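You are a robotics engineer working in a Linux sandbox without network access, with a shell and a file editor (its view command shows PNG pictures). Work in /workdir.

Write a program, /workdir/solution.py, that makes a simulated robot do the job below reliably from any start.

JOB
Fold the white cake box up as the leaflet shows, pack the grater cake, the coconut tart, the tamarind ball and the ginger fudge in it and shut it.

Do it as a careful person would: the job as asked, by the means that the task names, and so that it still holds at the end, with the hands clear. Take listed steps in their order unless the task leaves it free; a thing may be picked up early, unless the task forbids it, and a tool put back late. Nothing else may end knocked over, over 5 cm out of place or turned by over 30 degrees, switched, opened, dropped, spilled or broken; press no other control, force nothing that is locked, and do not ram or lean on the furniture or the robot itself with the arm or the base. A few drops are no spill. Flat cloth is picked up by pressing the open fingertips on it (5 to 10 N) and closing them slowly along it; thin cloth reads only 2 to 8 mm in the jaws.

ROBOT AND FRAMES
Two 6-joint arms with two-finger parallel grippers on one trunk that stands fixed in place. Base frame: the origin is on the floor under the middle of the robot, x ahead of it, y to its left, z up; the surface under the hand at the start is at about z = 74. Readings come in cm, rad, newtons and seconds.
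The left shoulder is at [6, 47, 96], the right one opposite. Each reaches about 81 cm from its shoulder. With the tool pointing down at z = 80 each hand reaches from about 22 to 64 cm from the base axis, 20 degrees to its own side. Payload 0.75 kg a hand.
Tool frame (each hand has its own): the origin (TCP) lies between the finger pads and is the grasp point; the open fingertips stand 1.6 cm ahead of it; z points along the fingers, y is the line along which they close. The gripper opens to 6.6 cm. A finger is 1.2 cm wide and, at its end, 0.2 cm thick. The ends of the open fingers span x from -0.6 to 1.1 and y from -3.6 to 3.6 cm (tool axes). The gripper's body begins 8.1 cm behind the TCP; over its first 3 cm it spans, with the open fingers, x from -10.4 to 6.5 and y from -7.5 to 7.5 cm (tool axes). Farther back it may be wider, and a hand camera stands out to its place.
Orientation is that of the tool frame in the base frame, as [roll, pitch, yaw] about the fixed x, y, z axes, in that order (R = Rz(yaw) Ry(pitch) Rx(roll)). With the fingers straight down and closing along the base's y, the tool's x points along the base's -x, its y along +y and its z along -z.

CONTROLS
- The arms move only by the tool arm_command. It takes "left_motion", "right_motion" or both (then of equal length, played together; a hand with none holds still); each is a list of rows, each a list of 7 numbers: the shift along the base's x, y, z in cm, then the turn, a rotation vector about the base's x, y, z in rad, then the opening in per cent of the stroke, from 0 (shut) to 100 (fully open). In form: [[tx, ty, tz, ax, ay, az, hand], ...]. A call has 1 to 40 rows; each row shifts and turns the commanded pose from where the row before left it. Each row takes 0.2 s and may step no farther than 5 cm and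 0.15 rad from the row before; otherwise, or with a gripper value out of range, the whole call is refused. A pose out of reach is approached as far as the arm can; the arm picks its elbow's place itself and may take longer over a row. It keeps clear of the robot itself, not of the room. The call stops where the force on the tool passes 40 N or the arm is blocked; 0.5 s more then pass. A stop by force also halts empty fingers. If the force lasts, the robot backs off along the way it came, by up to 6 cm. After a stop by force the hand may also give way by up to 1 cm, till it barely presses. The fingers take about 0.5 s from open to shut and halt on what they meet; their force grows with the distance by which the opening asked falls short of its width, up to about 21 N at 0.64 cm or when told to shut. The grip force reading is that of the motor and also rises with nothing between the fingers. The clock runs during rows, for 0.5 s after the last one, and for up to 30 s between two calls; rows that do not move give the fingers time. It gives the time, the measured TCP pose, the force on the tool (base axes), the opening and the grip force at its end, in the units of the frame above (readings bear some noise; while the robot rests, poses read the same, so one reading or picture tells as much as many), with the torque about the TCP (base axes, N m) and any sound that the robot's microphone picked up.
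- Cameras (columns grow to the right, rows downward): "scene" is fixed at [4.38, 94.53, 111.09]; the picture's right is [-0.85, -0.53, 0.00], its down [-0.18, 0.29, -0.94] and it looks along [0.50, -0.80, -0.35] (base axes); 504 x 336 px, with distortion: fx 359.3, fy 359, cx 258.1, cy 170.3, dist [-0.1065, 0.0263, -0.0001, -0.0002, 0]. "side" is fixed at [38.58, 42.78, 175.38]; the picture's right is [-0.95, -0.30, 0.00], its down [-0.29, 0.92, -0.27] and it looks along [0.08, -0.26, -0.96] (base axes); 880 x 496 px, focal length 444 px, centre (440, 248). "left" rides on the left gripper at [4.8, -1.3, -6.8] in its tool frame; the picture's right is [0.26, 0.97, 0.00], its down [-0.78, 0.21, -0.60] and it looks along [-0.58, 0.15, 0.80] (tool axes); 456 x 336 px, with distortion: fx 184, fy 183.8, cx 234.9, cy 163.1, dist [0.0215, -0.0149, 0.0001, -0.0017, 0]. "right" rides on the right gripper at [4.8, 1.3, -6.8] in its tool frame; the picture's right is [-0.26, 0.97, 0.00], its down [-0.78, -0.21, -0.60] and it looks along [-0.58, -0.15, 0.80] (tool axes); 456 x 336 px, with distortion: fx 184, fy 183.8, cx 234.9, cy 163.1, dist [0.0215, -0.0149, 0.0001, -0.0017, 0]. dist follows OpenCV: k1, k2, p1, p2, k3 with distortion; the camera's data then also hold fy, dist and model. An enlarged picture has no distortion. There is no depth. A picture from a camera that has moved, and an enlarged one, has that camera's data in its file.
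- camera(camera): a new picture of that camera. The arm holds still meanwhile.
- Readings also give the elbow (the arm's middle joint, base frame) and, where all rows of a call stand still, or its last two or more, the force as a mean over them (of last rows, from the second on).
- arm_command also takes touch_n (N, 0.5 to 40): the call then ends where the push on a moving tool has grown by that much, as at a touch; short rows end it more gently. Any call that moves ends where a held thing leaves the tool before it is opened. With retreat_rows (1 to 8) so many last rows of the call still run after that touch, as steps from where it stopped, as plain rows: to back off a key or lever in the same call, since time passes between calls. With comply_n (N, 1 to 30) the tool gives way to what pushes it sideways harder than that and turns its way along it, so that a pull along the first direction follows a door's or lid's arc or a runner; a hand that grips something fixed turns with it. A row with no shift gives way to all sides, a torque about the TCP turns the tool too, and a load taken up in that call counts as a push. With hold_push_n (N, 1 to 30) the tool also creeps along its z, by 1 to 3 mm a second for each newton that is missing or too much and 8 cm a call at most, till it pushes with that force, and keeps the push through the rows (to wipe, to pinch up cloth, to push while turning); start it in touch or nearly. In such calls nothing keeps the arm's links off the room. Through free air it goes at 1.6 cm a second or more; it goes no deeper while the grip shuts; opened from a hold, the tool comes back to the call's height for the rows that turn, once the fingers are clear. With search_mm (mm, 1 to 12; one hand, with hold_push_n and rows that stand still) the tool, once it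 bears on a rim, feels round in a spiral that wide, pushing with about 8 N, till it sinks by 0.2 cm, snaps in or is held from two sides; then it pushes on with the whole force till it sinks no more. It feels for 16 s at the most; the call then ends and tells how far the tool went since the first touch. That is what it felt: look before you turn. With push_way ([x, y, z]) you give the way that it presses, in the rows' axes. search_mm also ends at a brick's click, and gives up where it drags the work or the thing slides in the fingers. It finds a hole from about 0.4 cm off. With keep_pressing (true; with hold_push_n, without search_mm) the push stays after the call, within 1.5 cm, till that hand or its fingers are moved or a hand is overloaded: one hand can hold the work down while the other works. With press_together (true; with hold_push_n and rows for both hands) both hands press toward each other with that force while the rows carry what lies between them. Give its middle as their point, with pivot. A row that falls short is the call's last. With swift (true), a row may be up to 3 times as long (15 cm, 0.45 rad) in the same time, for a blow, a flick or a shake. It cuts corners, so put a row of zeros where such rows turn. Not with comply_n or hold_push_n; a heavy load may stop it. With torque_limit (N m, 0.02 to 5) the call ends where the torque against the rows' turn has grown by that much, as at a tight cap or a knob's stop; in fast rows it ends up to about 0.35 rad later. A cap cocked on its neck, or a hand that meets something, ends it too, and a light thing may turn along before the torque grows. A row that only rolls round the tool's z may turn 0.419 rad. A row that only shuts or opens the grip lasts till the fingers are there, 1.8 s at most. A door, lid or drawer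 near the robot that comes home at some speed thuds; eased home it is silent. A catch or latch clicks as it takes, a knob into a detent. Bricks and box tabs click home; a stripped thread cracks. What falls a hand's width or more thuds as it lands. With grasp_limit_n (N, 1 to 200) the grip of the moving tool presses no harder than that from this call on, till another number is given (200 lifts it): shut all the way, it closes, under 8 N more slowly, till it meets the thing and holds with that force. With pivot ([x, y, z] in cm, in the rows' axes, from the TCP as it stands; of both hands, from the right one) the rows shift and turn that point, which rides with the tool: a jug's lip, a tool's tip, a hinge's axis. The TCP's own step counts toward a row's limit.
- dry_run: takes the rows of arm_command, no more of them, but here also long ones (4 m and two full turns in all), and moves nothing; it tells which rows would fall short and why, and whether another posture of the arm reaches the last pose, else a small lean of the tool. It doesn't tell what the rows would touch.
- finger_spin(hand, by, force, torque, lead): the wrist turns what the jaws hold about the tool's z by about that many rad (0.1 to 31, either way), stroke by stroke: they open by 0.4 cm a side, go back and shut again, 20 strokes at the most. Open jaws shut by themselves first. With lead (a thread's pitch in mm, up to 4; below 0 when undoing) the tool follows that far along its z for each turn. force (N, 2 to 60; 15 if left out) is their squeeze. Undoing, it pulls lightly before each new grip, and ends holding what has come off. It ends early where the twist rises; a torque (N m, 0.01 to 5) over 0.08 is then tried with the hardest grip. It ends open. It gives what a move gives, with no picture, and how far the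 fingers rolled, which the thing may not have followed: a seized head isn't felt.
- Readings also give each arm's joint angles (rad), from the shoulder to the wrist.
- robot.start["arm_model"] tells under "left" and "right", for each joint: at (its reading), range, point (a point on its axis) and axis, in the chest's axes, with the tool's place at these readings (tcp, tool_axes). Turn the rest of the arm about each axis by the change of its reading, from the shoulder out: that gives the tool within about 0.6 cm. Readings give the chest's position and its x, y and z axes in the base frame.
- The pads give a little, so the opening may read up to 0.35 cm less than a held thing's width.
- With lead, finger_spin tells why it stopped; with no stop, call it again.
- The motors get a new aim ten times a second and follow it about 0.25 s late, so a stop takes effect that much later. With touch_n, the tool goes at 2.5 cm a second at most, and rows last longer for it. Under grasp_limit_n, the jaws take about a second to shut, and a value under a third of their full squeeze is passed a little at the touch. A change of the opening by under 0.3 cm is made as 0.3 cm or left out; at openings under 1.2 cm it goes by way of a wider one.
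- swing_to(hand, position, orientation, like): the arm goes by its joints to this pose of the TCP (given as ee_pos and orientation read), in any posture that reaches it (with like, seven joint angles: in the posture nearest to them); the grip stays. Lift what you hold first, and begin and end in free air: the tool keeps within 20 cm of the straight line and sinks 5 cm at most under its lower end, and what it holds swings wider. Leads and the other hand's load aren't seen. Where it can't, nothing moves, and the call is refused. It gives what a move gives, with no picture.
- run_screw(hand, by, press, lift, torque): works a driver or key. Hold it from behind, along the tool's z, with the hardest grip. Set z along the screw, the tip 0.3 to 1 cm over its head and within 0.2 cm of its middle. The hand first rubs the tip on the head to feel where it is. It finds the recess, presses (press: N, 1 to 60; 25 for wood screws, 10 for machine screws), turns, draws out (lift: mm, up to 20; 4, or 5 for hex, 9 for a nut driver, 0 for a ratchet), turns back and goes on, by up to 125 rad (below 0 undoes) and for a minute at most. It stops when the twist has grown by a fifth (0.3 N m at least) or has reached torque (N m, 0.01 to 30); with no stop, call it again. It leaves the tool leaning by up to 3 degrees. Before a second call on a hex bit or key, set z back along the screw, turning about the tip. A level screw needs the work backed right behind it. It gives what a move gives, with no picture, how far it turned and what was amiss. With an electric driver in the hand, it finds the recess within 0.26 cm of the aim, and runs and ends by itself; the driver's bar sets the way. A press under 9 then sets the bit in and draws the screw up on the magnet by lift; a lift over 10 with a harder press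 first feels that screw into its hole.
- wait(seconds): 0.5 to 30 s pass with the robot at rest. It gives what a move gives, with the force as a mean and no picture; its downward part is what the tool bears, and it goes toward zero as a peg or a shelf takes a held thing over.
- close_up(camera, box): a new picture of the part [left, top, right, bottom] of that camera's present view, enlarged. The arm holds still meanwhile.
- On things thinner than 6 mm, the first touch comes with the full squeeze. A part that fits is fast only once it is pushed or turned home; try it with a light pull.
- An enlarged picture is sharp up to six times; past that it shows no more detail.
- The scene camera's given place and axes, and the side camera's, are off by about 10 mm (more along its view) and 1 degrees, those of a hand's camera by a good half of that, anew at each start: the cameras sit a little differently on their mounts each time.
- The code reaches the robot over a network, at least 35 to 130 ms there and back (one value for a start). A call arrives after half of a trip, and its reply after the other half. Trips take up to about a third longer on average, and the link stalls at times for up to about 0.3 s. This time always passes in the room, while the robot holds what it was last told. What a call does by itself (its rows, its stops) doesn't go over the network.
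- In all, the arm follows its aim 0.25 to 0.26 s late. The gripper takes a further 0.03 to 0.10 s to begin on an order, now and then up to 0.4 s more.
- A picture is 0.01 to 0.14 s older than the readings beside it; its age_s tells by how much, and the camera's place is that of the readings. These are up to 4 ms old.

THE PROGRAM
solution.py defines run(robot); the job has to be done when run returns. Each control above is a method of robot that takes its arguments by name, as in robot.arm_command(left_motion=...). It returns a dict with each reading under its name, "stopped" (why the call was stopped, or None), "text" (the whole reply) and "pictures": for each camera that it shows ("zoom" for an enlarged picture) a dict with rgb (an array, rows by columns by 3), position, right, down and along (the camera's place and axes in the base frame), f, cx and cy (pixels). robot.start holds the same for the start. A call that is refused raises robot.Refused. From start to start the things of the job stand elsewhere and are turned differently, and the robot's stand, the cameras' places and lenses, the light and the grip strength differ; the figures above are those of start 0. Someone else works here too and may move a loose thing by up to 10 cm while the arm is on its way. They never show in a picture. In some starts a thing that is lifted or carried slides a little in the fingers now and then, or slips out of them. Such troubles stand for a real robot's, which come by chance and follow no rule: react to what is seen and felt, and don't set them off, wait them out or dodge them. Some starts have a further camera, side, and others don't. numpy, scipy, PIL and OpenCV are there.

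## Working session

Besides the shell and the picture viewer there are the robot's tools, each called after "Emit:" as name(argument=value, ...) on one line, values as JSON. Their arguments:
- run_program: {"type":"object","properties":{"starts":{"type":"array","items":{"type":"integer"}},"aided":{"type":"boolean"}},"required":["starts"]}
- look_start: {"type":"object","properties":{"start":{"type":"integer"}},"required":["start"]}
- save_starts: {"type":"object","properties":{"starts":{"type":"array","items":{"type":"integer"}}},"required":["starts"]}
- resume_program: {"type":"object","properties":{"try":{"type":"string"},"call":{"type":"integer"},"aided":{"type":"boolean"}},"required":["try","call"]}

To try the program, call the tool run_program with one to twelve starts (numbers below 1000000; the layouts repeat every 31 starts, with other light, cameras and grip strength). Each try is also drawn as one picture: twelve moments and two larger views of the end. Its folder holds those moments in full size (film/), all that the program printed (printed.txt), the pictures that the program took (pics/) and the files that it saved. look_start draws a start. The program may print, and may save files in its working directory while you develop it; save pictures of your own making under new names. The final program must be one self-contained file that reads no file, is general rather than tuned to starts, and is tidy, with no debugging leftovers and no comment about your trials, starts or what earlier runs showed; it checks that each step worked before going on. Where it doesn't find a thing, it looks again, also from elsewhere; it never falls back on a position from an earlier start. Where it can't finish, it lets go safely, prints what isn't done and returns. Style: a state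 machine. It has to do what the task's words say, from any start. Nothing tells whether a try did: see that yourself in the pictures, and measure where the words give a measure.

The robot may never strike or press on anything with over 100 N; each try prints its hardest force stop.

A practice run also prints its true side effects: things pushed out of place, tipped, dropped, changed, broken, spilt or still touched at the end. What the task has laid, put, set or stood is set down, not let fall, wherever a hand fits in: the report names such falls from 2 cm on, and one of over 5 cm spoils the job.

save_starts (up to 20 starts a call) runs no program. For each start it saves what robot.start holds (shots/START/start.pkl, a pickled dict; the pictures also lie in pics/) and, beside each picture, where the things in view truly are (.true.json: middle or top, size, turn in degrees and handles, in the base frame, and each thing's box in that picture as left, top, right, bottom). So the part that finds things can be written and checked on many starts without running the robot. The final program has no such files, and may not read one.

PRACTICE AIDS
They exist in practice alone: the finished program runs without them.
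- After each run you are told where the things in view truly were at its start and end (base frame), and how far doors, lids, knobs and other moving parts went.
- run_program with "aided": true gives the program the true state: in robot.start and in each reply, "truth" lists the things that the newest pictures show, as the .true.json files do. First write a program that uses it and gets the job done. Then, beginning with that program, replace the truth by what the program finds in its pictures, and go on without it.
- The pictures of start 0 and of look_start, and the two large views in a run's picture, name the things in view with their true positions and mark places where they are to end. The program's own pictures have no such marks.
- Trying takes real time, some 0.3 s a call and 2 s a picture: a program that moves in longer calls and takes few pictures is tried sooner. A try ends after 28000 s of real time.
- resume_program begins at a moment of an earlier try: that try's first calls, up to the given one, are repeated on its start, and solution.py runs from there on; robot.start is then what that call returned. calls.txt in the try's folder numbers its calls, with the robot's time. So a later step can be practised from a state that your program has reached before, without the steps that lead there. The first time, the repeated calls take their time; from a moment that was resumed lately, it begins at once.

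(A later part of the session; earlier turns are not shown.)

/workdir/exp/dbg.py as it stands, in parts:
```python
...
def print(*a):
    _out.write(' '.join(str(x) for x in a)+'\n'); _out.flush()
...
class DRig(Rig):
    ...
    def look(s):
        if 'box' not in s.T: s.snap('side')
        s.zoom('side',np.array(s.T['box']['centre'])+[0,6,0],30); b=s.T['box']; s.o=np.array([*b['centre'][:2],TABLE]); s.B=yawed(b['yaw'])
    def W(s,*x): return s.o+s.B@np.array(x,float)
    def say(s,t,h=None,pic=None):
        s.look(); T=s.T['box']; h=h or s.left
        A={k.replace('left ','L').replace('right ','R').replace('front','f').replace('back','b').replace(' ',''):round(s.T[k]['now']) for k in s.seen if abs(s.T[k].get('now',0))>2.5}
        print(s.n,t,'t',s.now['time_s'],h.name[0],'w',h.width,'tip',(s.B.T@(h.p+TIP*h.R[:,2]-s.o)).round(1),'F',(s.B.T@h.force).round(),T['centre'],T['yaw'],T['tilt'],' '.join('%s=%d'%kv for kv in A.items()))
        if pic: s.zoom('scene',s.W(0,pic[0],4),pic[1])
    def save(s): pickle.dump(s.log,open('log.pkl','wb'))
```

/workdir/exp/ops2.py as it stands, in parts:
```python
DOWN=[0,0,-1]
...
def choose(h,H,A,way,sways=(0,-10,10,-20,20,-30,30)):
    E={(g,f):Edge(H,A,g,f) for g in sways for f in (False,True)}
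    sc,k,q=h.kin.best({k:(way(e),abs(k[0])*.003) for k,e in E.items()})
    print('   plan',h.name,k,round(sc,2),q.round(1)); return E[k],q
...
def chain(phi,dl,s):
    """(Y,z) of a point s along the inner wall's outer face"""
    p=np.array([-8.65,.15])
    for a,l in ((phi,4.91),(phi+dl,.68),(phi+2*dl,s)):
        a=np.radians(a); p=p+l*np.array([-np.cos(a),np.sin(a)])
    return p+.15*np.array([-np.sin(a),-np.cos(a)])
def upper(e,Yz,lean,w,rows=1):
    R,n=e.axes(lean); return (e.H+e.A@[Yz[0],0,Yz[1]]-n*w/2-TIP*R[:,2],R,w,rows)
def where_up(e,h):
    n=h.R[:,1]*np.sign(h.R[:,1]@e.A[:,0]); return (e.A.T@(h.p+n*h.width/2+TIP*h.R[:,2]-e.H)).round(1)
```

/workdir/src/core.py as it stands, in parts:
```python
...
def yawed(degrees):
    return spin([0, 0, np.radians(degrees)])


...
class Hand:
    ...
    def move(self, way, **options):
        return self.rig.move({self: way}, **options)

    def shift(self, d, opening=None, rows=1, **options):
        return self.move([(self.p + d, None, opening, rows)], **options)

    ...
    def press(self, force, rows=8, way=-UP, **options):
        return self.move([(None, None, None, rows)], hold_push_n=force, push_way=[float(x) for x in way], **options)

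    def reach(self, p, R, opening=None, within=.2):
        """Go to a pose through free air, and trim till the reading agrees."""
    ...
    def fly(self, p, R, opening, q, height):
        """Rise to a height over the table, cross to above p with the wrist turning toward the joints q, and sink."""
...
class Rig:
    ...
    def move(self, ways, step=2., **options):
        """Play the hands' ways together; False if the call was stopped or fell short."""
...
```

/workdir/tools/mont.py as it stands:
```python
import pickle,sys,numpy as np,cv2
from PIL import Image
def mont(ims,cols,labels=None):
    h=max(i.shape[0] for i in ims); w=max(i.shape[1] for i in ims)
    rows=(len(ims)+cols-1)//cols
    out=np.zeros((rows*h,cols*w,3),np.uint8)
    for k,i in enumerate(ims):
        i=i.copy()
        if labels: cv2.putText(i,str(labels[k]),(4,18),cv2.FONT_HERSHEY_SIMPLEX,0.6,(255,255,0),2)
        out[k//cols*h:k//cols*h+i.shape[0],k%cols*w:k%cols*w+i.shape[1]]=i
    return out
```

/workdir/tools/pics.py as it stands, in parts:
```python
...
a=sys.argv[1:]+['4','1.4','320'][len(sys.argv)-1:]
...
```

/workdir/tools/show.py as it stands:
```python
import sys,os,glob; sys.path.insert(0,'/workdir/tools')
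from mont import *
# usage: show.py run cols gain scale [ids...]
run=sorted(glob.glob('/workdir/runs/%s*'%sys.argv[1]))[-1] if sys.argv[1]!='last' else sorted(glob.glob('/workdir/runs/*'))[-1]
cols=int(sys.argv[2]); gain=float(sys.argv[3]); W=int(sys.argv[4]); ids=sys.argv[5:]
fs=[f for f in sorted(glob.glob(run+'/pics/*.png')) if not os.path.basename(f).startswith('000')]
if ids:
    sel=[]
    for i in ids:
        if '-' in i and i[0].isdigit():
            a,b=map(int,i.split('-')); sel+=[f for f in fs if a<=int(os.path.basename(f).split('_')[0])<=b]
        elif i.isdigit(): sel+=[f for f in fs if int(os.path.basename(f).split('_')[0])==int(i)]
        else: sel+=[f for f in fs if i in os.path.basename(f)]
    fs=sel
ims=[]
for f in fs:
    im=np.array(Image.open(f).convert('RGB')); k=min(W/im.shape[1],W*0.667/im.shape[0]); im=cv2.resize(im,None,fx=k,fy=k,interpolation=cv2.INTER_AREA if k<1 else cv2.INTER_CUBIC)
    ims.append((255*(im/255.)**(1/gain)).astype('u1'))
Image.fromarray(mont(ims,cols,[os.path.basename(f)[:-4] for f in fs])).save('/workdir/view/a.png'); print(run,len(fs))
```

```bash
cd /workdir; cat exp/dbg.py; cat exp/ops2.py; cat exp/e32.py; cat mk.sh tools/out.sh
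```

```text
import pickle
np.set_printoptions(precision=2,suppress=True,linewidth=200)
_out=open('out.txt','w')
def print(*a):
    _out.write(' '.join(str(x) for x in a)+'\n'); _out.flush()
def proj(c,P):
    q=np.asarray(P,float)-c['position']; z=q@c['along']; x=q@c['right']/z; y=q@c['down']/z
    return np.stack([c['f']*x+c['cx'],c.get('fy',c['f'])*y+c['cy']],-1)
class DRig(Rig):
    def __init__(s,robot):
        st=robot.start if 'arm_model' in robot.start else MODEL
        s.T={}; s.n=0; s.cams={}; s.log=[]; Rig.__init__(s,robot,st); s.note(robot.start)
    def note(s,r):
        s.seen=[]
        for t in r.get('truth',[]):
            n=t['name'].replace('white cake box','box').replace('box ',''); s.T[n]=t; s.seen.append(n)
        for c,p in r.get('pictures',{}).items():
            if c!='zoom': s.cams[c]=p
        s.log.append({k:v for k,v in r.items() if k!='pictures'})
    def call(s,control,**a):
        r=Rig.call(s,control,**a); s.n+=1; s.note(r)
        if r.get('stopped'): print('  !',s.n,r['stopped'][:110])
        for l in r['text'].split('\n'):
            if 'out of reach' in l: print('  !',s.n,l[:5],l[55:170])
            if 'sound' in l or 'click' in l: print('  !',s.n,l[:170])
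        return r
    def snap(s,cam): return s.call('camera',camera=cam)['pictures'][cam]
    def zoom(s,cam,P,rad):
        if cam not in s.cams or cam in('left','right'): s.snap(cam)
        c=s.cams[cam]; u=proj(c,P); d=(np.array(P)-c['position'])@c['along']; k=rad*c['f']/d; H,W=c['rgb'].shape[:2]
        b=[u[0]-k*W/H,u[1]-k,u[0]+k*W/H,u[1]+k]
        b=[int(np.clip(b[0],0,W-9)),int(np.clip(b[1],0,H-9)),int(np.clip(b[2],8,W)),int(np.clip(b[3],8,H))]
        return s.call('close_up',camera=cam,box=b)['pictures']['zoom']
    def look(s):
        if 'box' not in s.T: s.snap('side')
        s.zoom('side',np.array(s.T['box']['centre'])+[0,6,0],30); b=s.T['box']; s.o=np.array([*b['centre'][:2],TABLE]); s.B=yawed(b['yaw'])
    def W(s,*x): return s.o+s.B@np.array(x,float)
    def say(s,t,h=None,pic=None):
        s.look(); T=s.T['box']; h=h or s.left
        A={k.replace('left ','L').replace('right ','R').replace('front','f').replace('back','b').replace(' ',''):round(s.T[k]['now']) for k in s.seen if abs(s.T[k].get('now',0))>2.5}
        print(s.n,t,'t',s.now['time_s'],h.name[0],'w',h.width,'tip',(s.B.T@(h.p+TIP*h.R[:,2]-s.o)).round(1),'F',(s.B.T@h.force).round(),T['centre'],T['yaw'],T['tilt'],' '.join('%s=%d'%kv for kv in A.items()))
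        if pic: s.zoom('scene',s.W(0,pic[0],4),pic[1])
    def save(s): pickle.dump(s.log,open('log.pkl','wb'))

DOWN=[0,0,-1]
class Edge:
    """hand poses at a flap that lies toward -x of the axes A, with its hinge through H"""
    def __init__(s,H,A,sway=0,flip=False): s.H,s.A,s.sway,s.flip=H,A,sway,flip
    def axes(s,lean):
        t,g=np.radians([lean,s.sway]); n=s.A@[np.cos(t),0,np.sin(t)]; R=frame(s.A@[np.cos(g)*np.sin(t),np.sin(g),-np.cos(g)*np.cos(t)],n)
        return (R@FLIP if s.flip else R),n
    def tip(s,out,z,lean,w,rows=1):
        R,n=s.axes(lean); return (s.H+s.A@[-out,0,z]+n*w/2-TIP*R[:,2],R,w,rows)
    def pinch(s,angle,r,w=0,z=.15,rows=1):
        R,n=s.axes(90-angle); a=np.radians(angle); return (s.H+s.A@[-r*np.cos(a),0,z+r*np.sin(a)]-TIP*R[:,2],R,w,rows)
    def where(s,h):
        n=h.R[:,1]*np.sign(h.R[:,1]@s.A[:,0]); v=s.A.T@(h.p-n*h.width/2+TIP*h.R[:,2]-s.H); return (v*[-1,1,1]).round(1)
def choose(h,H,A,way,sways=(0,-10,10,-20,20,-30,30)):
    E={(g,f):Edge(H,A,g,f) for g in sways for f in (False,True)}
    sc,k,q=h.kin.best({k:(way(e),abs(k[0])*.003) for k,e in E.items()})
    print('   plan',h.name,k,round(sc,2),q.round(1)); return E[k],q
def above(w,d): return (w[0]+d*UP,)+tuple(w[1:3])
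def byaw(r): return np.degrees(np.arctan2(r.B[1,0],r.B[0,0]))
def tipz(h): return h.tip[2]-TABLE
def away(h,d=12): h.shift(d*UP)
def press_pose(r,h,P,tilt=0,az=None,rolls=(0,90,180,270)):
    d=P-h.kin.shoulder; az=np.degrees(np.arctan2(d[1],d[0])) if az is None else az; ways={}
    for t in (tilt,tilt+5,tilt+10,tilt+15,tilt+20):
        for roll in rolls:
            R=yawed(az)@spin([0,-np.radians(t),0])@yawed(roll)@np.diag([-1.,1,-1]); ways[t,roll]=([(P-TIP*R[:,2],R,0)],t*.002+np.linalg.norm(rotvec(R@h.R.T))*.02)
    sc,k,q=h.kin.best(ways); print('   press',k,round(sc,2)); return ways[k][0][0],q
def hold(r,h,P,F=12,tilt=0,height=10,**k):
    w,q=press_pose(r,h,P,tilt,**k); h.fly(*above(w,4),q,height); h.reach(*above(w,1.2),within=.3)
    h.press(F,keep_pressing=True); r.say('hold',h)
def drag(r,X,Y,d):
    h=r.left; w,q=press_pose(r,h,r.W(X,Y,.3)); h.fly(*above(w,3),q,8); h.reach(*above(w,1),within=.4)
    h.press(5,6); goal=h.p[:2]+d
    for j in range(3):
        d=goal-h.p[:2]
        if np.linalg.norm(d)>.4: h.shift(np.r_[d,0],rows=int(np.linalg.norm(d)/1.2)+2,hold_push_n=5,push_way=DOWN)
    h.shift(6*UP); r.say('drag')
def place(r,c,yaw,pts=((0,-16.5),(0,31.8)),tol=(.8,3)):
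    A=yawed(yaw)
    for k in range(6):
        r.look(); err=[(np.r_[c,74]+A@[*p,0]-r.W(*p,0))[:2] for p in pts]
        w=[np.linalg.norm(err[0])/tol[0],abs(err[1]@A[:2,0])/tol[1]]; i=int(np.argmax(w))
        if w[i]<1: break
        drag(r,*pts[i],err[i])
def park(r):
    h=r.right; R=np.diag([-1.,1,-1]); p=np.array([32,-15,95.]); h.fly(p,R,STROKE,h.kin.postures(p,R,np.array([0,0,0,0,1,0.]))[0],12)
def lift_lid(r,X=0,top=58,over=1.5,lean=20,N=4):
    h=r.left; r.look(); L=20.24
    e,q=choose(h,r.W(X,13.59,0),r.B@yawed(270),lambda e:[e.tip(L+1,0,lean,STROKE),e.tip(L*.57,L*.82,lean,STROKE)],sways=(0,))
    h.fly(*e.tip(L+1,4,lean,STROKE)[:3],q,10); h.reach(*e.tip(L+.8,.8,lean,STROKE)[:3]); h.press(1,4)
    h.shift(e.A@[.8+over,0,0],rows=12,hold_push_n=1,push_way=DOWN); print('   edge',e.where(h),h.force)
    a=0
    for t in (4,9,16,25,35,47,top):
        d=e.A@[np.cos(np.radians(a))-np.cos(np.radians(t)),0,np.sin(np.radians(t))-np.sin(np.radians(a))]*L
        u=e.A@[np.cos(np.radians(a+t)/2),0,-np.sin(np.radians(a+t)/2)]
        h.shift(d,rows=5,hold_push_n=N,push_way=[float(x) for x in u]); a=t
    r.say('%d %s'%(t,e.where(h))); h.shift(e.A@[-6,0,-4],rows=5); h.shift(e.A@[-4,0,0],rows=2); r.say('off')
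def grab_front(r,he,lean=40,X=0):
    h=r.right; r.look(); z=max(.9,he-2.6); out=4.97-(he-z)*np.tan(np.radians(lean))+.3
    way=lambda e:[e.tip(out+3,z,lean,STROKE),e.tip(out,z,lean,STROKE),e.tip(out-.4,z+1,lean,0,8),e.tip(out,z+7,lean,0)]
    e,q=choose(h,r.W(X,-13.9,0),r.B@yawed(90),way); w=way(e)
    h.fly(*above(w[0],2),q,10); h.reach(*w[0][:3],within=.3); h.reach(*w[1][:3],within=.3); r.say('under %s'%e.where(h),h)
    h.move([w[2]]); r.say('shut %s'%e.where(h),h)
def raise_to(r,z):
    h=r.right; d=z-tipz(h); h.shift(d*UP,rows=int(abs(d))+2); r.say('ramp',h)
def catch(r,d,H,Yf,L,he,lean=25,D=3,top=140,drop=False,dwell=10,sways=(0,-10,10,-20,20,-30,30),z0=.15,push=3):
    h=r.left; r.look(); A=r.B@yawed(d); t=np.radians(lean); gap=.6; P=r.o+A@[-H,Yf,0]
    u,z=L-D*np.sin(t)+gap*np.cos(t),max(.6,he-D*np.cos(t)-gap*np.sin(t)); rr=L-D; a0=90-lean
    def way(g,g1,f):
        e=Edge(P,A,g,f); w=[e.tip(u+5*np.sin(t)+.7,z+5*np.cos(t),lean,STROKE),e.tip(u+.7,z,lean,STROKE),e.tip(u,z,lean,STROKE),e.pinch(a0,rr,z=z0+.2,rows=12)]
        return w+[Edge(P,A,np.interp(a,(a0,105),(g,g1)),f).pinch(a,rr,z=z0+.2) for a in np.linspace(a0,top,13)[1:]]
    sc,k,q=h.kin.best({(g,g1,f):(way(g,g1,f),abs(g)*.002+abs(g-g1)*.003) for g in sways for g1 in {g,0} for f in (0,1)}); print('   plan',k,round(sc,2),q.round(1)); w=way(*k); e=Edge(P,A)
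    h.fly(*w[0][:3],q,12); h.move([w[1],w[2]]); h.reach(*w[2][:3],within=.2); r.say('ready %s'%e.where(h))
    w=w[3:]; ways={h:w[:1]}
    if drop: g=r.right; ways[g]=[(g.p-(tipz(g)-2)*UP,None,None,12)]
    r.move(ways); r.say('shut %s'%e.where(h))
    h.move(w[1:]+[(None,None,None,dwell)],hold_push_n=push,push_way=DOWN); r.say('rolled %s'%e.where(h),pic=(H*(d==270),20))
    h.move(w[-2:2:-1]); r.say('back'); h.grip(3,3); h.shift(-6*h.R[:,2],rows=3); r.say('free')
def ear(r,side,end,a0=0,rr=3,top=138):
    h=r.left; r.look(); H=r.W(side*8.15,end*8.33,.15); d0=r.B@[0,end,0]
    def way(lean,g0,g1,f):
        t=np.radians(lean); u=r.B@[side*np.sin(t),0,np.cos(t)]
        def pose(a,s,w,rows=1):
            g=np.radians(np.interp(a,(20,90),(g0,g1))); d=spin(u*np.radians(a)*side*end)@d0; R=frame(-u*np.cos(g)+d*np.sin(g),np.cross(u,d)); R=R@FLIP if f else R
            return (H+u*s+d*rr-TIP*R[:,2],R,w,rows)
        return [pose(a0-4,8,4.5),pose(a0-4,2.2,4.5),pose(a0,2.2,0,6)]+[pose(a,2.2,0) for a in np.linspace(a0,top,13)[1:]]
    sc,k,q=h.kin.best({(l,*g,f):(way(l,*g,f),abs(g[0])*.002+abs(g[1]-g[0])*.002+(17-l)*.006) for l in (17,11,6) for g in ((0,0),(15,15),(-15,-15),(15,-15),(-15,15),(15,0),(-15,0)) for f in (0,1)}); print('   plan ear',k,round(sc,2),q.round(1)); w=way(*k)
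    h.fly(*w[0][:3],q,12); h.reach(*w[1][:3],within=.25); r.say('straddle')
    w=w[2:]; h.move(w+[(None,None,None,10)]); r.say('rolled',pic=(0,18))
    h.move(w[-2:6:-1]); h.grip(2.5,3); h.shift(6*UP,rows=3); r.say('free')
def let_go(h,back=4,up=10):
    h.grip(4,3); h.shift(-back*h.R[:,2],rows=3); h.shift(up*UP)
def carry(r,c,yaw,side=-1,Y=4,lean=14):
    h=r.left; r.look(); t=np.radians(lean)
    def pose(o,B,s,w,f,rows=1):
        u=B@[side*np.sin(t),0,np.cos(t)]; R=frame(-u,B@[np.cos(t),0,-side*np.sin(t)]); R=R@FLIP if f else R
        return (o+B@[side*8.15,Y,.15]+u*s-TIP*R[:,2],R,w,rows)
    way=lambda f:[pose(r.o,r.B,8,4.5,f),pose(r.o,r.B,2,4.5,f),pose(r.o,r.B,2,0,f,6),pose(np.r_[c,TABLE],yawed(yaw),2,0,f,10)]
    sc,k,q=h.kin.best({f:(way(f),0) for f in (0,1)}); print('   carry',k,round(sc,2)); w=way(k)
    h.fly(*w[0][:3],q,12); h.reach(*w[1][:3],within=.3); h.move(w[2:]); h.reach(*w[3][:3],within=.3)
    h.grip(3,3); h.shift(-7*h.R[:,2]); r.say('carried')
def chain(phi,dl,s):
    """(Y,z) of a point s along the inner wall's outer face"""
    p=np.array([-8.65,.15])
    for a,l in ((phi,4.91),(phi+dl,.68),(phi+2*dl,s)):
        a=np.radians(a); p=p+l*np.array([-np.cos(a),np.sin(a)])
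    return p+.15*np.array([-np.sin(a),-np.cos(a)])
def upper(e,Yz,lean,w,rows=1):
    R,n=e.axes(lean); return (e.H+e.A@[Yz[0],0,Yz[1]]-n*w/2-TIP*R[:,2],R,w,rows)
def where_up(e,h):
    n=h.R[:,1]*np.sign(h.R[:,1]@e.A[:,0]); return (e.A.T@(h.p+n*h.width/2+TIP*h.R[:,2]-e.H)).round(1)
def run(robot):
    r=DRig(robot); r.look(); h=r.right; h.opening=0; r.left.opening=0
    r.left.press(14,4,keep_pressing=True); L=28; b=np.array([0,.4])
    def way(e):
        return [upper(e,(-20.3,3),40,0),upper(e,(-20.3,.9),40,0)]+[upper(e,chain(p,np.interp(p,(0,70),(6,14)),3.8),np.interp(p,(20,70),(40,L)),0,2) for p in (5,15,30,45,55,62,68)]+[upper(e,chain(73,d,s)+b,L,w,4) for d,s,w in ((28,3.7,4.5),(45,3.6,6))]
    e,q=choose(h,r.W(-1.5,0,0),r.B@yawed(90),way); w=way(e)
    h.fly(*w[0][:3],q,10); h.reach(*w[1][:3],within=.3); h.press(1,5); r.say('down %s'%where_up(e,h),h)
    h.shift(e.A@[2.4,0,0],rows=10,hold_push_n=1,push_way=DOWN); r.say('in %s'%where_up(e,h),h)
    j=2
    for i in (8,9,10):
        h.move(w[j:i+1]); j=i+1; r.say('%d %s'%(i,where_up(e,h)),h,pic=(-6,12) if i>9 else None)
    for F in (10,14,18,22):
        h.press(F,8); r.say('F%d %s'%(F,where_up(e,h)),h,pic=(-6,12) if F in(14,22) else None)
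    r.save()
#!/bin/bash
cd /workdir && cat src/core.py exp/model0.py exp/dbg.py exp/ops2.py "$@" > solution.py && python3 -m py_compile solution.py
#!/bin/bash
cat $(ls -d /workdir/runs/* | tail -${1:-1} | head -1)/out.txt
```

```bash
cd /workdir; cat exp/e33.py; tools/out.sh; cat tools/pics.py; cat runs/053_start0/out.txt | tail -30; ls runs/058_start0 runs/058_start0/pics | head -60
```

```text
def run(robot):
    r=DRig(robot); rng=np.random.default_rng(1)
    for h,c,tl in ((r.right,[38,8,88],30),(r.left,[45,25,88],15)):
        if h is r.left: r.right.shift(np.array([-5,-25,5.]))
        c=np.array(c,float); w,q=press_pose(r,h,c,tl); h.fly(*w,q,16); R0=w[1]; E=[]; G=[]
        if h is r.right: r.left.fly(np.array([35,40,100.]),r.left.R,6,r.left.q,20)
        for k in range(14):
            d=rng.normal(size=3); a=rng.normal(size=3)*.12; p,R=w[0]+unit(d)*rng.uniform(1,4),spin(a)@R0
            h.move([(p,R,0,int(rng.choice([2,5,10])))]); E.append(np.r_[h.p-p,rotvec(h.R@R.T)*57]); h.move([(p,R,0,2)]); G.append(np.r_[h.p-p,rotvec(h.R@R.T)*57])
        print(h.name,'rms',np.sqrt((np.array(E)**2).mean(0)),'max',np.abs(E).max(0),'trim rms',np.sqrt((np.array(G)**2).mean(0)),'max',np.abs(G).max(0))
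   plan right (0, False) 0.13 [ 1.   0.7  1.7  1.3  0.3 -0. ]
8 down [-20.1  -0.1   0.6] t 285.2 r w 0.0 tip [ -1.5 -20.1   0.6] F [-3. -6.  6.] [40.3, 21.3, 74.1] -13.0 0 innerwall=8 Lbear=74 Rbear=76 Lside=68 Rside=75 Lfear=73 Rfear=73
10 in [-18.4  -0.4   0.1] t 287.8 r w 0.0 tip [ -1.4 -18.7   0.1] F [ -5. -25.  13.] [40.5, 21.5, 74.1] -13.0 0 innerwall=9 Lbear=74 Rbear=76 Lside=68 Rside=75 Lfear=73 Rfear=73
12 8 [-9.8 -0.1  9. ] t 291.3 r w 0.0 tip [ -1.7 -10.2   9. ] F [ -4. -19.   2.] [40.6, 21.6, 74.1] -13.0 0 innerwall=18 walltop=11 fwall=66 Lbear=74 Rbear=76 Lfear=79 Lside=68 Rfear=80 Rside=71
14 9 [-7.5  0.1  9.1] t 292.7 r w 4.45 tip [-1.9 -9.7  8. ] F [ -4. -17.   2.] [40.6, 21.5, 74.1] -13.0 0 innerwall=16 walltop=10 fwall=84 Lbear=74 Lfear=87 Rbear=76 Rfear=87 Lside=68 Rside=71
16 10 [-6.3  0.1  7.6] t 294.1 r w 5.95 tip [-1.9 -9.2  6.2] F [ -5. -17.   6.] [40.6, 21.5, 74.1] -13.0 0 walltop=12 innerwall=17 fwall=96 Lfear=105 Lbear=74 Rbear=76 Rfear=108 Lside=68 Rside=71
20 F10 [-5.9  0.1  7.1] t 296.5 r w 6.02 tip [-1.9 -8.8  5.6] F [-2. -4. 11.] [40.6, 21.5, 74.1] -13.0 0 walltop=16 innerwall=20 fwall=99 Lfear=116 Lbear=74 Rbear=76 Rfear=120 Lside=67 Rside=68
22 F14 [-5.4  0.1  6.7] t 298.8 r w 6.09 tip [-1.9 -8.3  5.1] F [-1. -1. 13.] [40.6, 21.5, 74.1] -13.0 0 walltop=28 fwall=100 innerwall=22 Lfear=121 Lbear=74 Rbear=76 Rfear=121 Lside=66 Rside=66
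25 F18 [-5.1  0.1  6.3] t 301.1 r w 6.12 tip [-1.9 -7.9  4.7] F [-0. -0. 18.] [40.6, 21.5, 74.1] -13.0 0 walltop=37 fwall=102 innerwall=22 Lfear=132 Lbear=74 Rbear=76 Rfear=132 Lside=68 Rside=67
27 F22 [-4.6  0.1  6. ] t 303.3 r w 6.09 tip [-2.  -7.5  4.3] F [-2. -7. 23.] [40.6, 21.5, 74.1] -13.0 0 walltop=45 fwall=106 innerwall=19 Lfear=146 Lbear=74 Rbear=76 Rfear=146 Lside=68 Rside=69
import sys,glob,json,os,subprocess
# shows the scene close-ups and hand pictures of the last run
run=sorted(glob.glob('/workdir/runs/*'))[-1]; ids=[]
for f in sorted(glob.glob(run+'/pics/*.png')):
    b=os.path.basename(f); n=b.split('_')[0]
    if n=='000' or 'side' in b or 'scene' in b: continue
    if 'zoom' in b:
        j=json.load(open(f[:-4]+'.json'))
        if j['position'][2]>150: continue
    ids.append(str(int(n)))
a=sys.argv[1:]+['4','1.4','320'][len(sys.argv)-1:]
if len(a)>3: ids=ids[int(a[3]):(int(a[4]) if len(a)>4 else None)]
subprocess.run(['python3','/workdir/tools/show.py','last',*a[:3],*ids])
   press (30, 0) 0.18
9 hold t 248.6 r w 0.0 tip [ -4.2 -11.9   1.2] F [ -1. -10.  11.] [40.3, 21.8, 74.2] -14.0 0 innerwall=8 Lfear=73 Rfear=22 Lside=68 Lbear=74 Rbear=76 Rside=72
   plan ear (6, 0, 0, 1) 0.18 [0.7 0.9 0.8 0.1 1.5 1.8]
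13 straddle t 253.4 l w 4.45 tip [  7.8 -11.3   2.5] F [ 5. -3.  3.] [40.3, 21.8, 74.2] -14.0 0 Rfear=22 innerwall=8 Lfear=73 Rside=72 Lside=68 Rbear=76 Lbear=74
16 rolled t 262.6 l w 0.24 tip [ 6.1 -6.1  1.8] F [-5.  5.  1.] [40.4, 21.9, 74.2] -14.0 0 Rfear=134 innerwall=8 Lfear=73 Rside=83 Lside=68 Rbear=76 Lbear=74
22 free t 267.9 l w 2.45 tip [ 4.7 -8.7  6.3] F [-4.  2. -6.] [40.3, 22.1, 74.2] -13.0 0 Rfear=74 innerwall=8 Lfear=73 Rside=75 Lside=68 Rbear=76 Lbear=74
   press (10, 0) 0.22
28 hold t 275.7 l w 0.0 tip [0.  3.9 0.4] F [-4.  3. 12.] [40.2, 21.3, 74.1] -13.0 0 Lfear=73 innerwall=8 Lbear=74 Rbear=76 Lside=68 Rside=75 Rfear=73
29 done t 275.7 l w 0.0 tip [0.  3.9 0.4] F [-4.  3. 12.] [40.2, 21.3, 74.1] -13.0 0 Lfear=73 innerwall=8 Lbear=74 Rbear=76 Lside=68 Rside=75 Rfear=73
runs/058_start0:
calls.txt
film
film.png
log.pkl
out.txt
pics
printed.txt
solution.py

runs/058_start0/pics:
270_zoom.json
270_zoom.png
271_side.json
271_side.png
272_zoom.json
272_zoom.png
278_zoom.json
278_zoom.png
280_zoom.json
280_zoom.png
283_zoom.json
283_zoom.png
285_zoom.json
285_zoom.png
287_zoom.json
287_zoom.png
288_scene.json
288_scene.png
289_zoom.json
289_zoom.png
291_zoom.json
291_zoom.png
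293_zoom.json
293_zoom.png
294_zoom.json
294_zoom.png
296_zoom.json
296_zoom.png
298_zoom.json
298_zoom.png
299_zoom.json
299_zoom.png
```

View /workdir/start0/pics/000_scene.png

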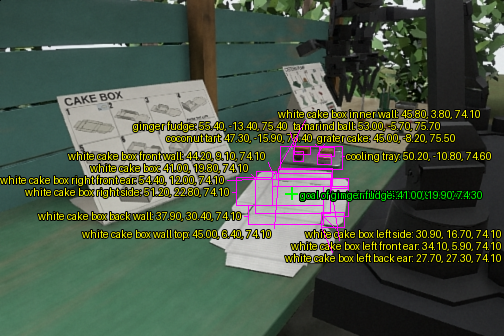

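```bash
cd /workdir; cat tools/show.py; python3 tools/pics.py 3 1.4 500; python3 - <<'E'
import cv2,glob
print(cv2.imread('/workdir/view/a.png').shape)
E
```

```text
import sys,os,glob; sys.path.insert(0,'/workdir/tools')
from mont import *
# usage: show.py run cols gain scale [ids...]
run=sorted(glob.glob('/workdir/runs/%s*'%sys.argv[1]))[-1] if sys.argv[1]!='last' else sorted(glob.glob('/workdir/runs/*'))[-1]
cols=int(sys.argv[2]); gain=float(sys.argv[3]); W=int(sys.argv[4]); ids=sys.argv[5:]
fs=[f for f in sorted(glob.glob(run+'/pics/*.png')) if not os.path.basename(f).startswith('000')]
if ids:
    sel=[]
    for i in ids:
        if '-' in i and i[0].isdigit():
            a,b=map(int,i.split('-')); sel+=[f for f in fs if a<=int(os.path.basename(f).split('_')[0])<=b]
        elif i.isdigit(): sel+=[f for f in fs if int(os.path.basename(f).split('_')[0])==int(i)]
        else: sel+=[f for f in fs if i in os.path.basename(f)]
    fs=sel
ims=[]
for f in fs:
    im=np.array(Image.open(f).convert('RGB')); k=min(W/im.shape[1],W*0.667/im.shape[0]); im=cv2.resize(im,None,fx=k,fy=k,interpolation=cv2.INTER_AREA if k<1 else cv2.INTER_CUBIC)
    ims.append((255*(im/255.)**(1/gain)).astype('u1'))
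Image.fromarray(mont(ims,cols,[os.path.basename(f)[:-4] for f in fs])).save('/workdir/view/a.png'); print(run,len(fs))
/workdir/runs/058_start0 4
(658, 1500, 3)
```

View /workdir/view/a.png

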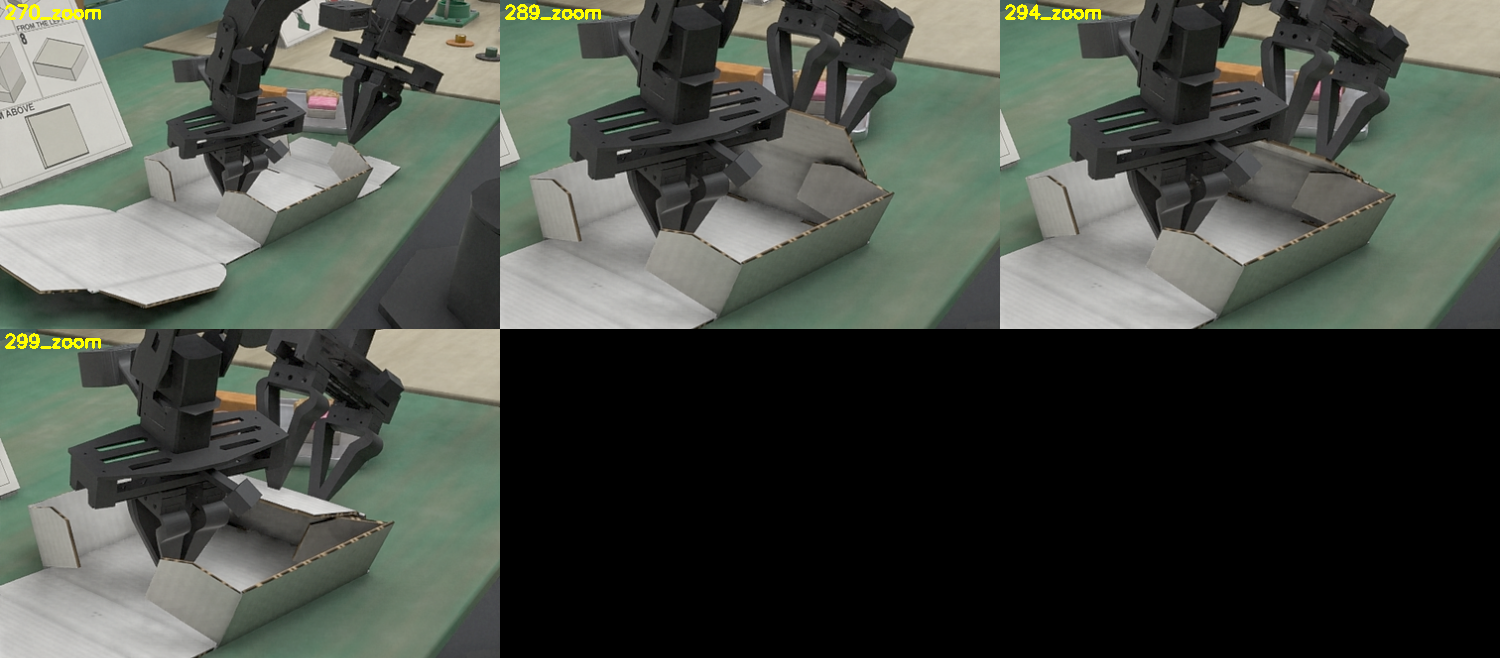

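```bash
cd /workdir; for n in 049 051 052 053; do echo "== $n"; sed -n '/^def run/,$p' runs/${n}_start0/solution.py; done; cat runs/053_start0/out.txt | head -5; cat runs/052_start0/out.txt; cat tools/plan2.py | head -40
```

```text
== 049
def run(robot):
    r=DRig(robot); r.look(); park(r)
    place(r,(42.5,22.5),8)
    r.left.move([(r.W(0,20,16),None,None)],step=4); hold(r,r.right,r.W(0,-16.5,.3),F=15,tilt=30); lift_lid(r); park(r)
    hold(r,r.left,r.W(0,24,.3),F=5,height=16)
    grab_front(r,3.1,X=-4); away(r.left)
    raise_to(r,9.5)
    r.save()
== 051
def run(robot):
    r=DRig(robot); r.look(); r.right.opening=0
    catch(r,180,8.15,0,4.9,3.8,drop=True); r.say('right',r.right); away(r.left,6)
    raise_to(r,9.5)
    catch(r,0,8.15,-2,4.9,4.3,drop=True); r.say('right',r.right)
    ear(r,-1,1); ear(r,1,1)
    r.save()
== 052
def run(robot):
    r=DRig(robot); r.look(); r.right.opening=0; away(r.left,4)
    let_go(r.right); r.say('let go')
    carry(r,(39,21),-15); away(r.left,6)
    r.left.move([(r.W(0,12,18),None,None)],step=4)
    hold(r,r.right,r.W(-4.5,-12.5,.3),F=8,tilt=30,az=byaw(r)+75,rolls=(0,180)); ear(r,1,-1)
    away(r.left,6); r.left.move([(r.W(0,12,18),None,None)],step=4); away(r.right,5)
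    hold(r,r.right,r.W(5,-12.5,.3),F=8,tilt=30,az=byaw(r)+100,rolls=(0,180)); ear(r,-1,-1)
    r.save()
== 053
def run(robot):
    r=DRig(robot); r.look(); r.right.opening=0
    away(r.left,6); r.left.move([(r.W(0,12,18),None,None)],step=4); away(r.right,5)
    hold(r,r.right,r.W(-4.5,-12.5,.3),F=8,tilt=30,az=byaw(r)+75,rolls=(0,180)); ear(r,1,-1,a0=18)
    away(r.left,4); away(r.right,8)
    hold(r,r.left,r.W(0,3,.3),F=10,tilt=10); r.say('done',pic=(0,18))
    r.save()
   press (30, 0) 0.18
9 hold t 248.6 r w 0.0 tip [ -4.2 -11.9   1.2] F [ -1. -10.  11.] [40.3, 21.8, 74.2] -14.0 0 innerwall=8 Lfear=73 Rfear=22 Lside=68 Lbear=74 Rbear=76 Rside=72
   plan ear (6, 0, 0, 1) 0.18 [0.7 0.9 0.8 0.1 1.5 1.8]
13 straddle t 253.4 l w 4.45 tip [  7.8 -11.3   2.5] F [ 5. -3.  3.] [40.3, 21.8, 74.2] -14.0 0 Rfear=22 innerwall=8 Lfear=73 Rside=72 Lside=68 Rbear=76 Lbear=74
16 rolled t 262.6 l w 0.24 tip [ 6.1 -6.1  1.8] F [-5.  5.  1.] [40.4, 21.9, 74.2] -14.0 0 Rfear=134 innerwall=8 Lfear=73 Rside=83 Lside=68 Rbear=76 Lbear=74
7 let go t 165.9 l w 2.52 tip [ 7.4  8.5 11.2] F [-0.  0. -5.] [41.3, 21.2, 74.2] 16.0 0 Rbear=76 innerwall=8 Rside=71 Lfear=-10 fwall=10 Lbear=74
   carry 0 0.18
18 carried t 180.5 l w 2.99 tip [-9.6  3.9  8.7] F [ 7. -3. -5.] [39.1, 21.9, 74.2] -11.0 0 Lside=77 Lbear=74 innerwall=8 Rfear=-8 Lfear=-10 fwall=10 Rbear=76
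   press (30, 0) 0.17
24 hold t 189.4 r w 0.0 tip [ -4.5 -12.6   1.2] F [ -3. -14.  11.] [39.2, 22.2, 74.2] -11.0 0 innerwall=8 Lfear=-10 Rfear=-8 Lside=77 Lbear=74 Rbear=76 Rside=71
   plan ear (-15, 1) -0.29 [0.6 1.1 0.6 0.4 1.6 2.1]
30 straddle t 198.8 l w 4.52 tip [  9.1 -11.7   2.2] F [-4.  1. -5.] [39.2, 22.3, 74.2] -11.0 0 Rfear=-8 innerwall=8 Lfear=-10 Rside=71 Lside=77 Rbear=76 Lbear=74
  ! 33 left  n: row 12 (row 12: joint 2 at its end (1 is at the shoulder); short by 0.2 cm and 0.105 rad)
34 rolled t 203.7 l w 0.2 tip [ 6.3 -9.9  5.1] F [-22.   7.  -1.] [40.0, 21.9, 75.0] -14.0 3 Rfear=59 fwall=-14 innerwall=9 Lfear=-10 Rside=72 Lside=77 Rbear=76 Lbear=74
  ! 37 left  n: row 1 (row 1: joint 2 at its end (1 is at the shoulder); short by 0.2 cm and 0.07 rad)
  ! 39 left  n: row 1 (row 1: joint 2 at its end (1 is at the shoulder); short by 0.7 cm and 0.0 rad)
40 free t 207.1 l w 2.55 tip [ 6.5 -9.9  6.3] F [-16.   6.   1.] [39.9, 22.2, 74.2] -13.0 0 innerwall=8 Rfear=30 Lfear=-10 Rside=73 Lside=77 Rbear=76 Lbear=74
  ! 41 left  n: row 2 (row 2: joint 2 at its end (1 is at the shoulder); short by 0.3 cm and 0.0 rad)
   press (40, 0) 0.09
47 hold t 217.5 r w 0.0 tip [  4.9 -12.1   0.9] F [ -5. -10.  11.] [39.8, 21.8, 74.2] -12.0 0 Rfear=17 innerwall=8 Rside=73 Lfear=-10 Rbear=76 Lbear=74 Lside=77
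   plan ear (0, 0) -0.07 [ 1.2  0.3  2.1 -0.4  0.7 -0.4]
52 straddle t 223.9 l w 4.56 tip [ -9.1 -11.4   1.9] F [-5.  6.  3.] [39.9, 21.9, 74.2] -12.0 0 Lfear=-10 Rfear=17 innerwall=8 Lside=77 Rside=73 Lbear=74 Rbear=76
56 rolled t 233.2 l w 0.37 tip [-7.1 -7.2  2.6] F [  1. -10.  -0.] [40.0, 22.0, 74.1] -11.0 0 Lfear=132 Rfear=18 innerwall=8 Lside=63 Rside=73 Lbear=74
61 free t 238.6 l w 2.52 tip [-7.8 -9.5  7.9] F [ 7. -6. -5.] [40.5, 22.1, 74.2] -13.0 0 Rfear=18 Lfear=73 innerwall=8 Lside=68 Rside=72 Lbear=74 Rbear=76
import sys; sys.path.insert(0,'/workdir/tools')
from plan1 import *
def lidway(lean=20,L=20.24): return lambda e:[e.tip(L+1,0,lean,STROKE),e.tip(L*.57,L*.82,lean,STROKE)]
def grabway(he=3.1,lean=45):
    z=max(.9,he-2.6); out=4.97-(he-z)*np.tan(np.radians(lean))+.3
    return lambda e:[e.tip(out+4,z,lean,STROKE),e.tip(out,z,lean,STROKE),e.tip(out-.4,z+1,lean,0),e.tip(out,z+9,lean,0)]
for y in (20,26,32):
  for yaw in (-10,0,10,20):
    s=''
    for x in (38,41,44):
        o=np.array([x,y,TABLE]); B=yawed(yaw); out=[]
        for d,Ys in ((0,(-3,1)),(180,(-1,3))):
            A=B@yawed(d); b=max(score(KL,o+A@[-8.15,Y,0],A,catchway(4.9,4.,lean=25,top=138))[0] for Y in Ys); out.append('%5.2f'%b)
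        for X in (0,4): out.append('%5.2f'%score(KL,o+B@[X,13.59,0],B@yawed(270),lidway(),sways=(0,-15,15))[0])
        for X in (-5,0): 
            b=score(KR,o+B@[X,-13.9,0],B@yawed(90),grabway(),sways=(0,-15,15,-30,30)); out.append('%5.2f(%3d)'%(b[0],b[1][0]))
        s+=' | %d '%x+' '.join(out)
    print(y,'%3d'%yaw,s,flush=True)
```

```bash
cd /workdir; cat > exp/e34.py <<'E'
def run(robot):
    r=DRig(robot); r.look(); h=r.right; h.opening=0; r.left.opening=0
    r.left.press(14,4,keep_pressing=True)
    def way(e):
        return [upper(e,(-20.3,3),40,0),upper(e,(-20.3,.9),40,0),
          upper(e,(-18.3,1.5),38,0,2),upper(e,(-17.6,3),33,0,2),upper(e,(-16.6,4.1),28,0,3),
          upper(e,(-15.3,4.3),28,0,3),upper(e,chain(0,47,3.6),28,0,3),
          upper(e,chain(0,60,3.6),28,0,3),upper(e,chain(0,70,3.6),28,0,3),upper(e,chain(0,80,3.6)+[.2,-.5],28,0,10)]
    e,q=choose(h,r.W(-1,0,0),r.B@yawed(90),way); w=way(e)
    h.fly(*w[0][:3],q,10); h.reach(*w[1][:3],within=.3); h.press(1,5); r.say('down %s'%where_up(e,h),h)
    h.shift(e.A@[2.4,0,0],rows=10,hold_push_n=1,push_way=DOWN); r.say('in %s'%where_up(e,h),h)
    j=2
    for i in (4,5,6,7,9):
        h.move(w[j:i+1]); j=i+1; r.say('%d %s'%(i,where_up(e,h)),h,pic=(-8,12) if i in(6,9) else None)
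    h.move([w[7],w[6],upper(e,(-17,4.5),28,0,3)]); r.say('relaxed',h,pic=(-8,12))
    r.save()
E
./mk.sh exp/e34.py
```

```text
(no output)
```

Emit:
resume_program(try="053_start0", call=230, aided=true)

```text
start 0: the program ran to its end; ended at 299 s after 26 calls; force stops 0; side effects: sweet box is still touched; picture: runs/059_start0/film.png
truly, at the start (base frame, cm): white cake box middle [41.0, 19.8, 74.1], turned 17.0 degrees; grater cake middle [45.0, -8.2, 75.5], turned -69.0 degrees; white cake box inside top [41.0, 19.9, 74.3], turned 17.0 degrees; coconut tart middle [47.3, -15.9, 75.4], turned -73.0 degrees; tamarind ball middle [53.0, -5.7, 75.7], turned -73.0 degrees; ginger fudge middle [55.4, -13.4, 75.4], turned 7.0 degrees; white cake box left side middle [30.9, 16.7, 74.1], turned to 0.0 degrees (shut 90.0, open 0.0); white cake box left front ear middle [34.1, 5.9, 74.1], turned to -0.0 degrees (shut 90.0, open 0.0); white cake box front wall middle [44.2, 9.1, 74.1], turned to -0.0 degrees (shut 90.0, open 0.0); white cake box wall top middle [45.0, 6.4, 74.1], turned to -0.0 degrees (shut 90.0, open 0.0); white cake box left back ear middle [27.7, 27.3, 74.1], turned to 0.0 degrees (shut 90.0, open 0.0); cooling tray middle [50.2, -10.8, 74.6], turned -73.0 degrees; white cake box inner wall middle [45.8, 3.8, 74.1], turned to 0.0 degrees (shut 90.0, open 0.0); white cake box back wall middle [37.9, 30.4, 74.1], turned to -0.0 degrees (shut 90.0, open 0.0); white cake box right side middle [51.2, 22.8, 74.1], turned to 0.0 degrees (shut 90.0, open 0.0); white cake box right front ear middle [54.4, 12.0, 74.1], turned to -0.0 degrees (shut 90.0, open 0.0)
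truly, at the end (base frame, cm): white cake box middle [40.5, 21.5, 74.1], turned -13.0 degrees; grater cake middle [45.5, -11.4, 75.5], turned -70.0 degrees; white cake box inside top [40.6, 21.7, 74.3], turned -13.0 degrees; coconut tart middle [47.4, -16.0, 75.4], turned -73.0 degrees; tamarind ball middle [53.0, -5.8, 75.7], turned -72.0 degrees; ginger fudge middle [55.4, -13.4, 75.4], turned 7.0 degrees; white cake box inner wall middle [37.2, 7.3, 76.6], turned to 77.5 degrees (shut 90.0, open 0.0); white cake box wall top middle [37.3, 8.0, 74.2], turned to 5.0 degrees (shut 90.0, open 0.0); white cake box back wall middle [43.1, 32.3, 74.1], turned to 0.1 degrees (shut 90.0, open 0.0); white cake box left back ear middle [36.1, 31.9, 77.4], turned to 73.6 degrees (shut 90.0, open 0.0); white cake box right back ear middle [48.7, 28.8, 77.3], turned to 75.8 degrees (shut 90.0, open 0.0); white cake box front wall middle [38.0, 10.7, 74.2], turned to 0.0 degrees (shut 90.0, open 0.0); white cake box left side middle [31.7, 23.6, 76.4], turned to 67.1 degrees (shut 90.0, open 0.0); white cake box right side middle [49.2, 19.5, 76.5], turned to 73.3 degrees (shut 90.0, open 0.0); white cake box left front ear middle [32.1, 14.1, 77.5], turned to 73.1 degrees (shut 90.0, open 0.0); white cake box right front ear middle [44.4, 11.2, 77.3], turned to 73.4 degrees (shut 90.0, open 0.0)
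truly, parts that move: white cake box left side turns from 90 (shut) to 0 (open) degrees: 0 at the start, 0 to 67.5 on the way, 67.1 at the end; white cake box left front ear turns from 90 (shut) to 0 (open) degrees: -0 at the start, -0 to 74.9 on the way, 73.1 at the end; white cake box front wall turns from 90 (shut) to 0 (open) degrees: -0 at the start, -0 to 9.5 on the way, 0 at the end; white cake box wall top turns from 90 (shut) to 0 (open) degrees: -0 at the start, -0 to 17.1 on the way, 5 at the end; white cake box left back ear turns from 90 (shut) to 0 (open) degrees: 0 at the start, 0 to 73.7 on the way, 73.6 at the end; white cake box inner wall turns from 90 (shut) to 0 (open) degrees: 0 at the start, 0 to 150.3 on the way, 77.5 at the end; white cake box back wall turns from 90 (shut) to 0 (open) degrees: -0 at the start, -0 to 0.1 on the way, 0.1 at the end; white cake box right side turns from 90 (shut) to 0 (open) degrees: 0 at the start, 0 to 75 on the way, 73.3 at the end
```

```bash
cd /workdir; tools/out.sh
```

```text
   plan right (0, False) 0.14 [ 0.9  0.7  1.7  1.3  0.3 -0. ]
8 down [-20.1  -0.1   0.5] t 284.9 r w 0.0 tip [ -1.  -20.2   0.5] F [-2. -7.  6.] [40.3, 21.3, 74.1] -13.0 0 innerwall=8 Lbear=74 Rbear=76 Lside=68 Rside=75 Lfear=73 Rfear=73
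10 in [-18.5  -0.4   0. ] t 287.6 r w 0.0 tip [ -0.9 -18.7   0. ] F [ -5. -26.  14.] [40.5, 21.5, 74.1] -13.0 0 innerwall=9 Lbear=74 Rbear=76 Lside=68 Rside=75 Lfear=73 Rfear=73
12 4 [-16.4  -0.2   4.2] t 289.6 r w 0.0 tip [ -1.  -16.7   4.2] F [ -3. -18.   5.] [40.5, 21.5, 74.1] -13.0 0 innerwall=26 walltop=16 Lbear=74 Rbear=76 fwall=8 Lside=68 Rside=75 Lfear=73 Rfear=73
14 5 [-15.2  -0.2   4.5] t 290.9 r w 0.0 tip [ -1.  -15.4   4.5] F [ -2. -17.   5.] [40.5, 21.5, 74.1] -13.0 0 innerwall=50 walltop=17 Lbear=74 Rbear=76 Lside=68 Lfear=73 Rside=75 Rfear=73
16 6 [-13.9   0.4   4.2] t 292.1 r w 0.0 tip [ -1.6 -14.1   4.2] F [ -4. -16.   3.] [40.5, 21.5, 74.1] -13.0 0 innerwall=64 walltop=14 fwall=7 Lbear=74 Rbear=76 Lfear=73 Rfear=73 Lside=68 Rside=75
20 7 [-12.3   0.4   3.6] t 293.5 r w 0.0 tip [ -1.7 -12.6   3.6] F [ -5. -21.   4.] [40.5, 21.5, 74.1] -13.0 0 innerwall=94 walltop=16 fwall=10 Lfear=73 Lbear=74 Rbear=76 Rfear=73 Lside=68 Rside=75
22 9 [-10.   -0.    1.9] t 296.7 r w 0.0 tip [ -1.2 -10.2   1.9] F [ -5. -19.   5.] [40.5, 21.5, 74.1] -13.0 0 innerwall=150 walltop=12 Lfear=75 Rfear=80 Lbear=74 Rbear=76 Lside=68 Rside=75
25 relaxed t 299.2 r w 0.0 tip [ -1.5 -17.2   4.2] F [ 5. 13. -5.] [40.5, 21.5, 74.1] -13.0 0 innerwall=78 walltop=5 Lbear=74 Rbear=76 Lside=67 Rside=73 Lfear=73 Rfear=73
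```

```bash
cd /workdir; python3 - <<'E'
s=open('exp/ops2.py').read()
s=s.replace('''def chain(phi,dl,s):''','''def chain(phi,D,s,d1=15):''').replace("((phi,4.91),(phi+dl,.68),(phi+2*dl,s))","((phi,4.91),(phi+d1,.68),(phi+D,s))")
open('exp/ops2.py','w').write(s)
E
cat > exp/e35.py <<'E'
def run(robot):
    r=DRig(robot); r.look(); h=r.right; h.opening=0; r.left.opening=0
    r.left.press(14,4,keep_pressing=True); L=26; S=3.6
    def way(e):
        return [upper(e,(-20.3,3),40,0),upper(e,(-20.3,.9),40,0),
          upper(e,(-18.3,1.5),38,0,2),upper(e,(-17.6,3),33,0,2),upper(e,(-16.6,4.1),28,0,3),
          upper(e,(-15.3,4.3),L,0,3),upper(e,chain(5,80,S),L,0,2)]+[upper(e,chain(p,85,S),L,0,2) for p in (20,35,50,60)]+[
          upper(e,chain(68,100,S),L,3,4),upper(e,chain(75,125,S),L,5.5,4),upper(e,chain(80,145,S),L,5,4)]
    e,q=choose(h,r.W(-.5,0,0),r.B@yawed(90),way); w=way(e)
    h.fly(*w[0][:3],q,10); h.reach(*w[1][:3],within=.3); h.press(1,5); r.say('down %s'%where_up(e,h),h)
    h.shift(e.A@[2.4,0,0],rows=10,hold_push_n=1,push_way=DOWN); r.say('in %s'%where_up(e,h),h)
    j=2
    for i in (6,8,10,11,12,13):
        h.move(w[j:i+1]); j=i+1; r.say('%d %s'%(i,where_up(e,h)),h,pic=(-8,12) if i in(10,12,13) else None)
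    r.save()
E
./mk.sh exp/e35.py
```

```text
(no output)
```

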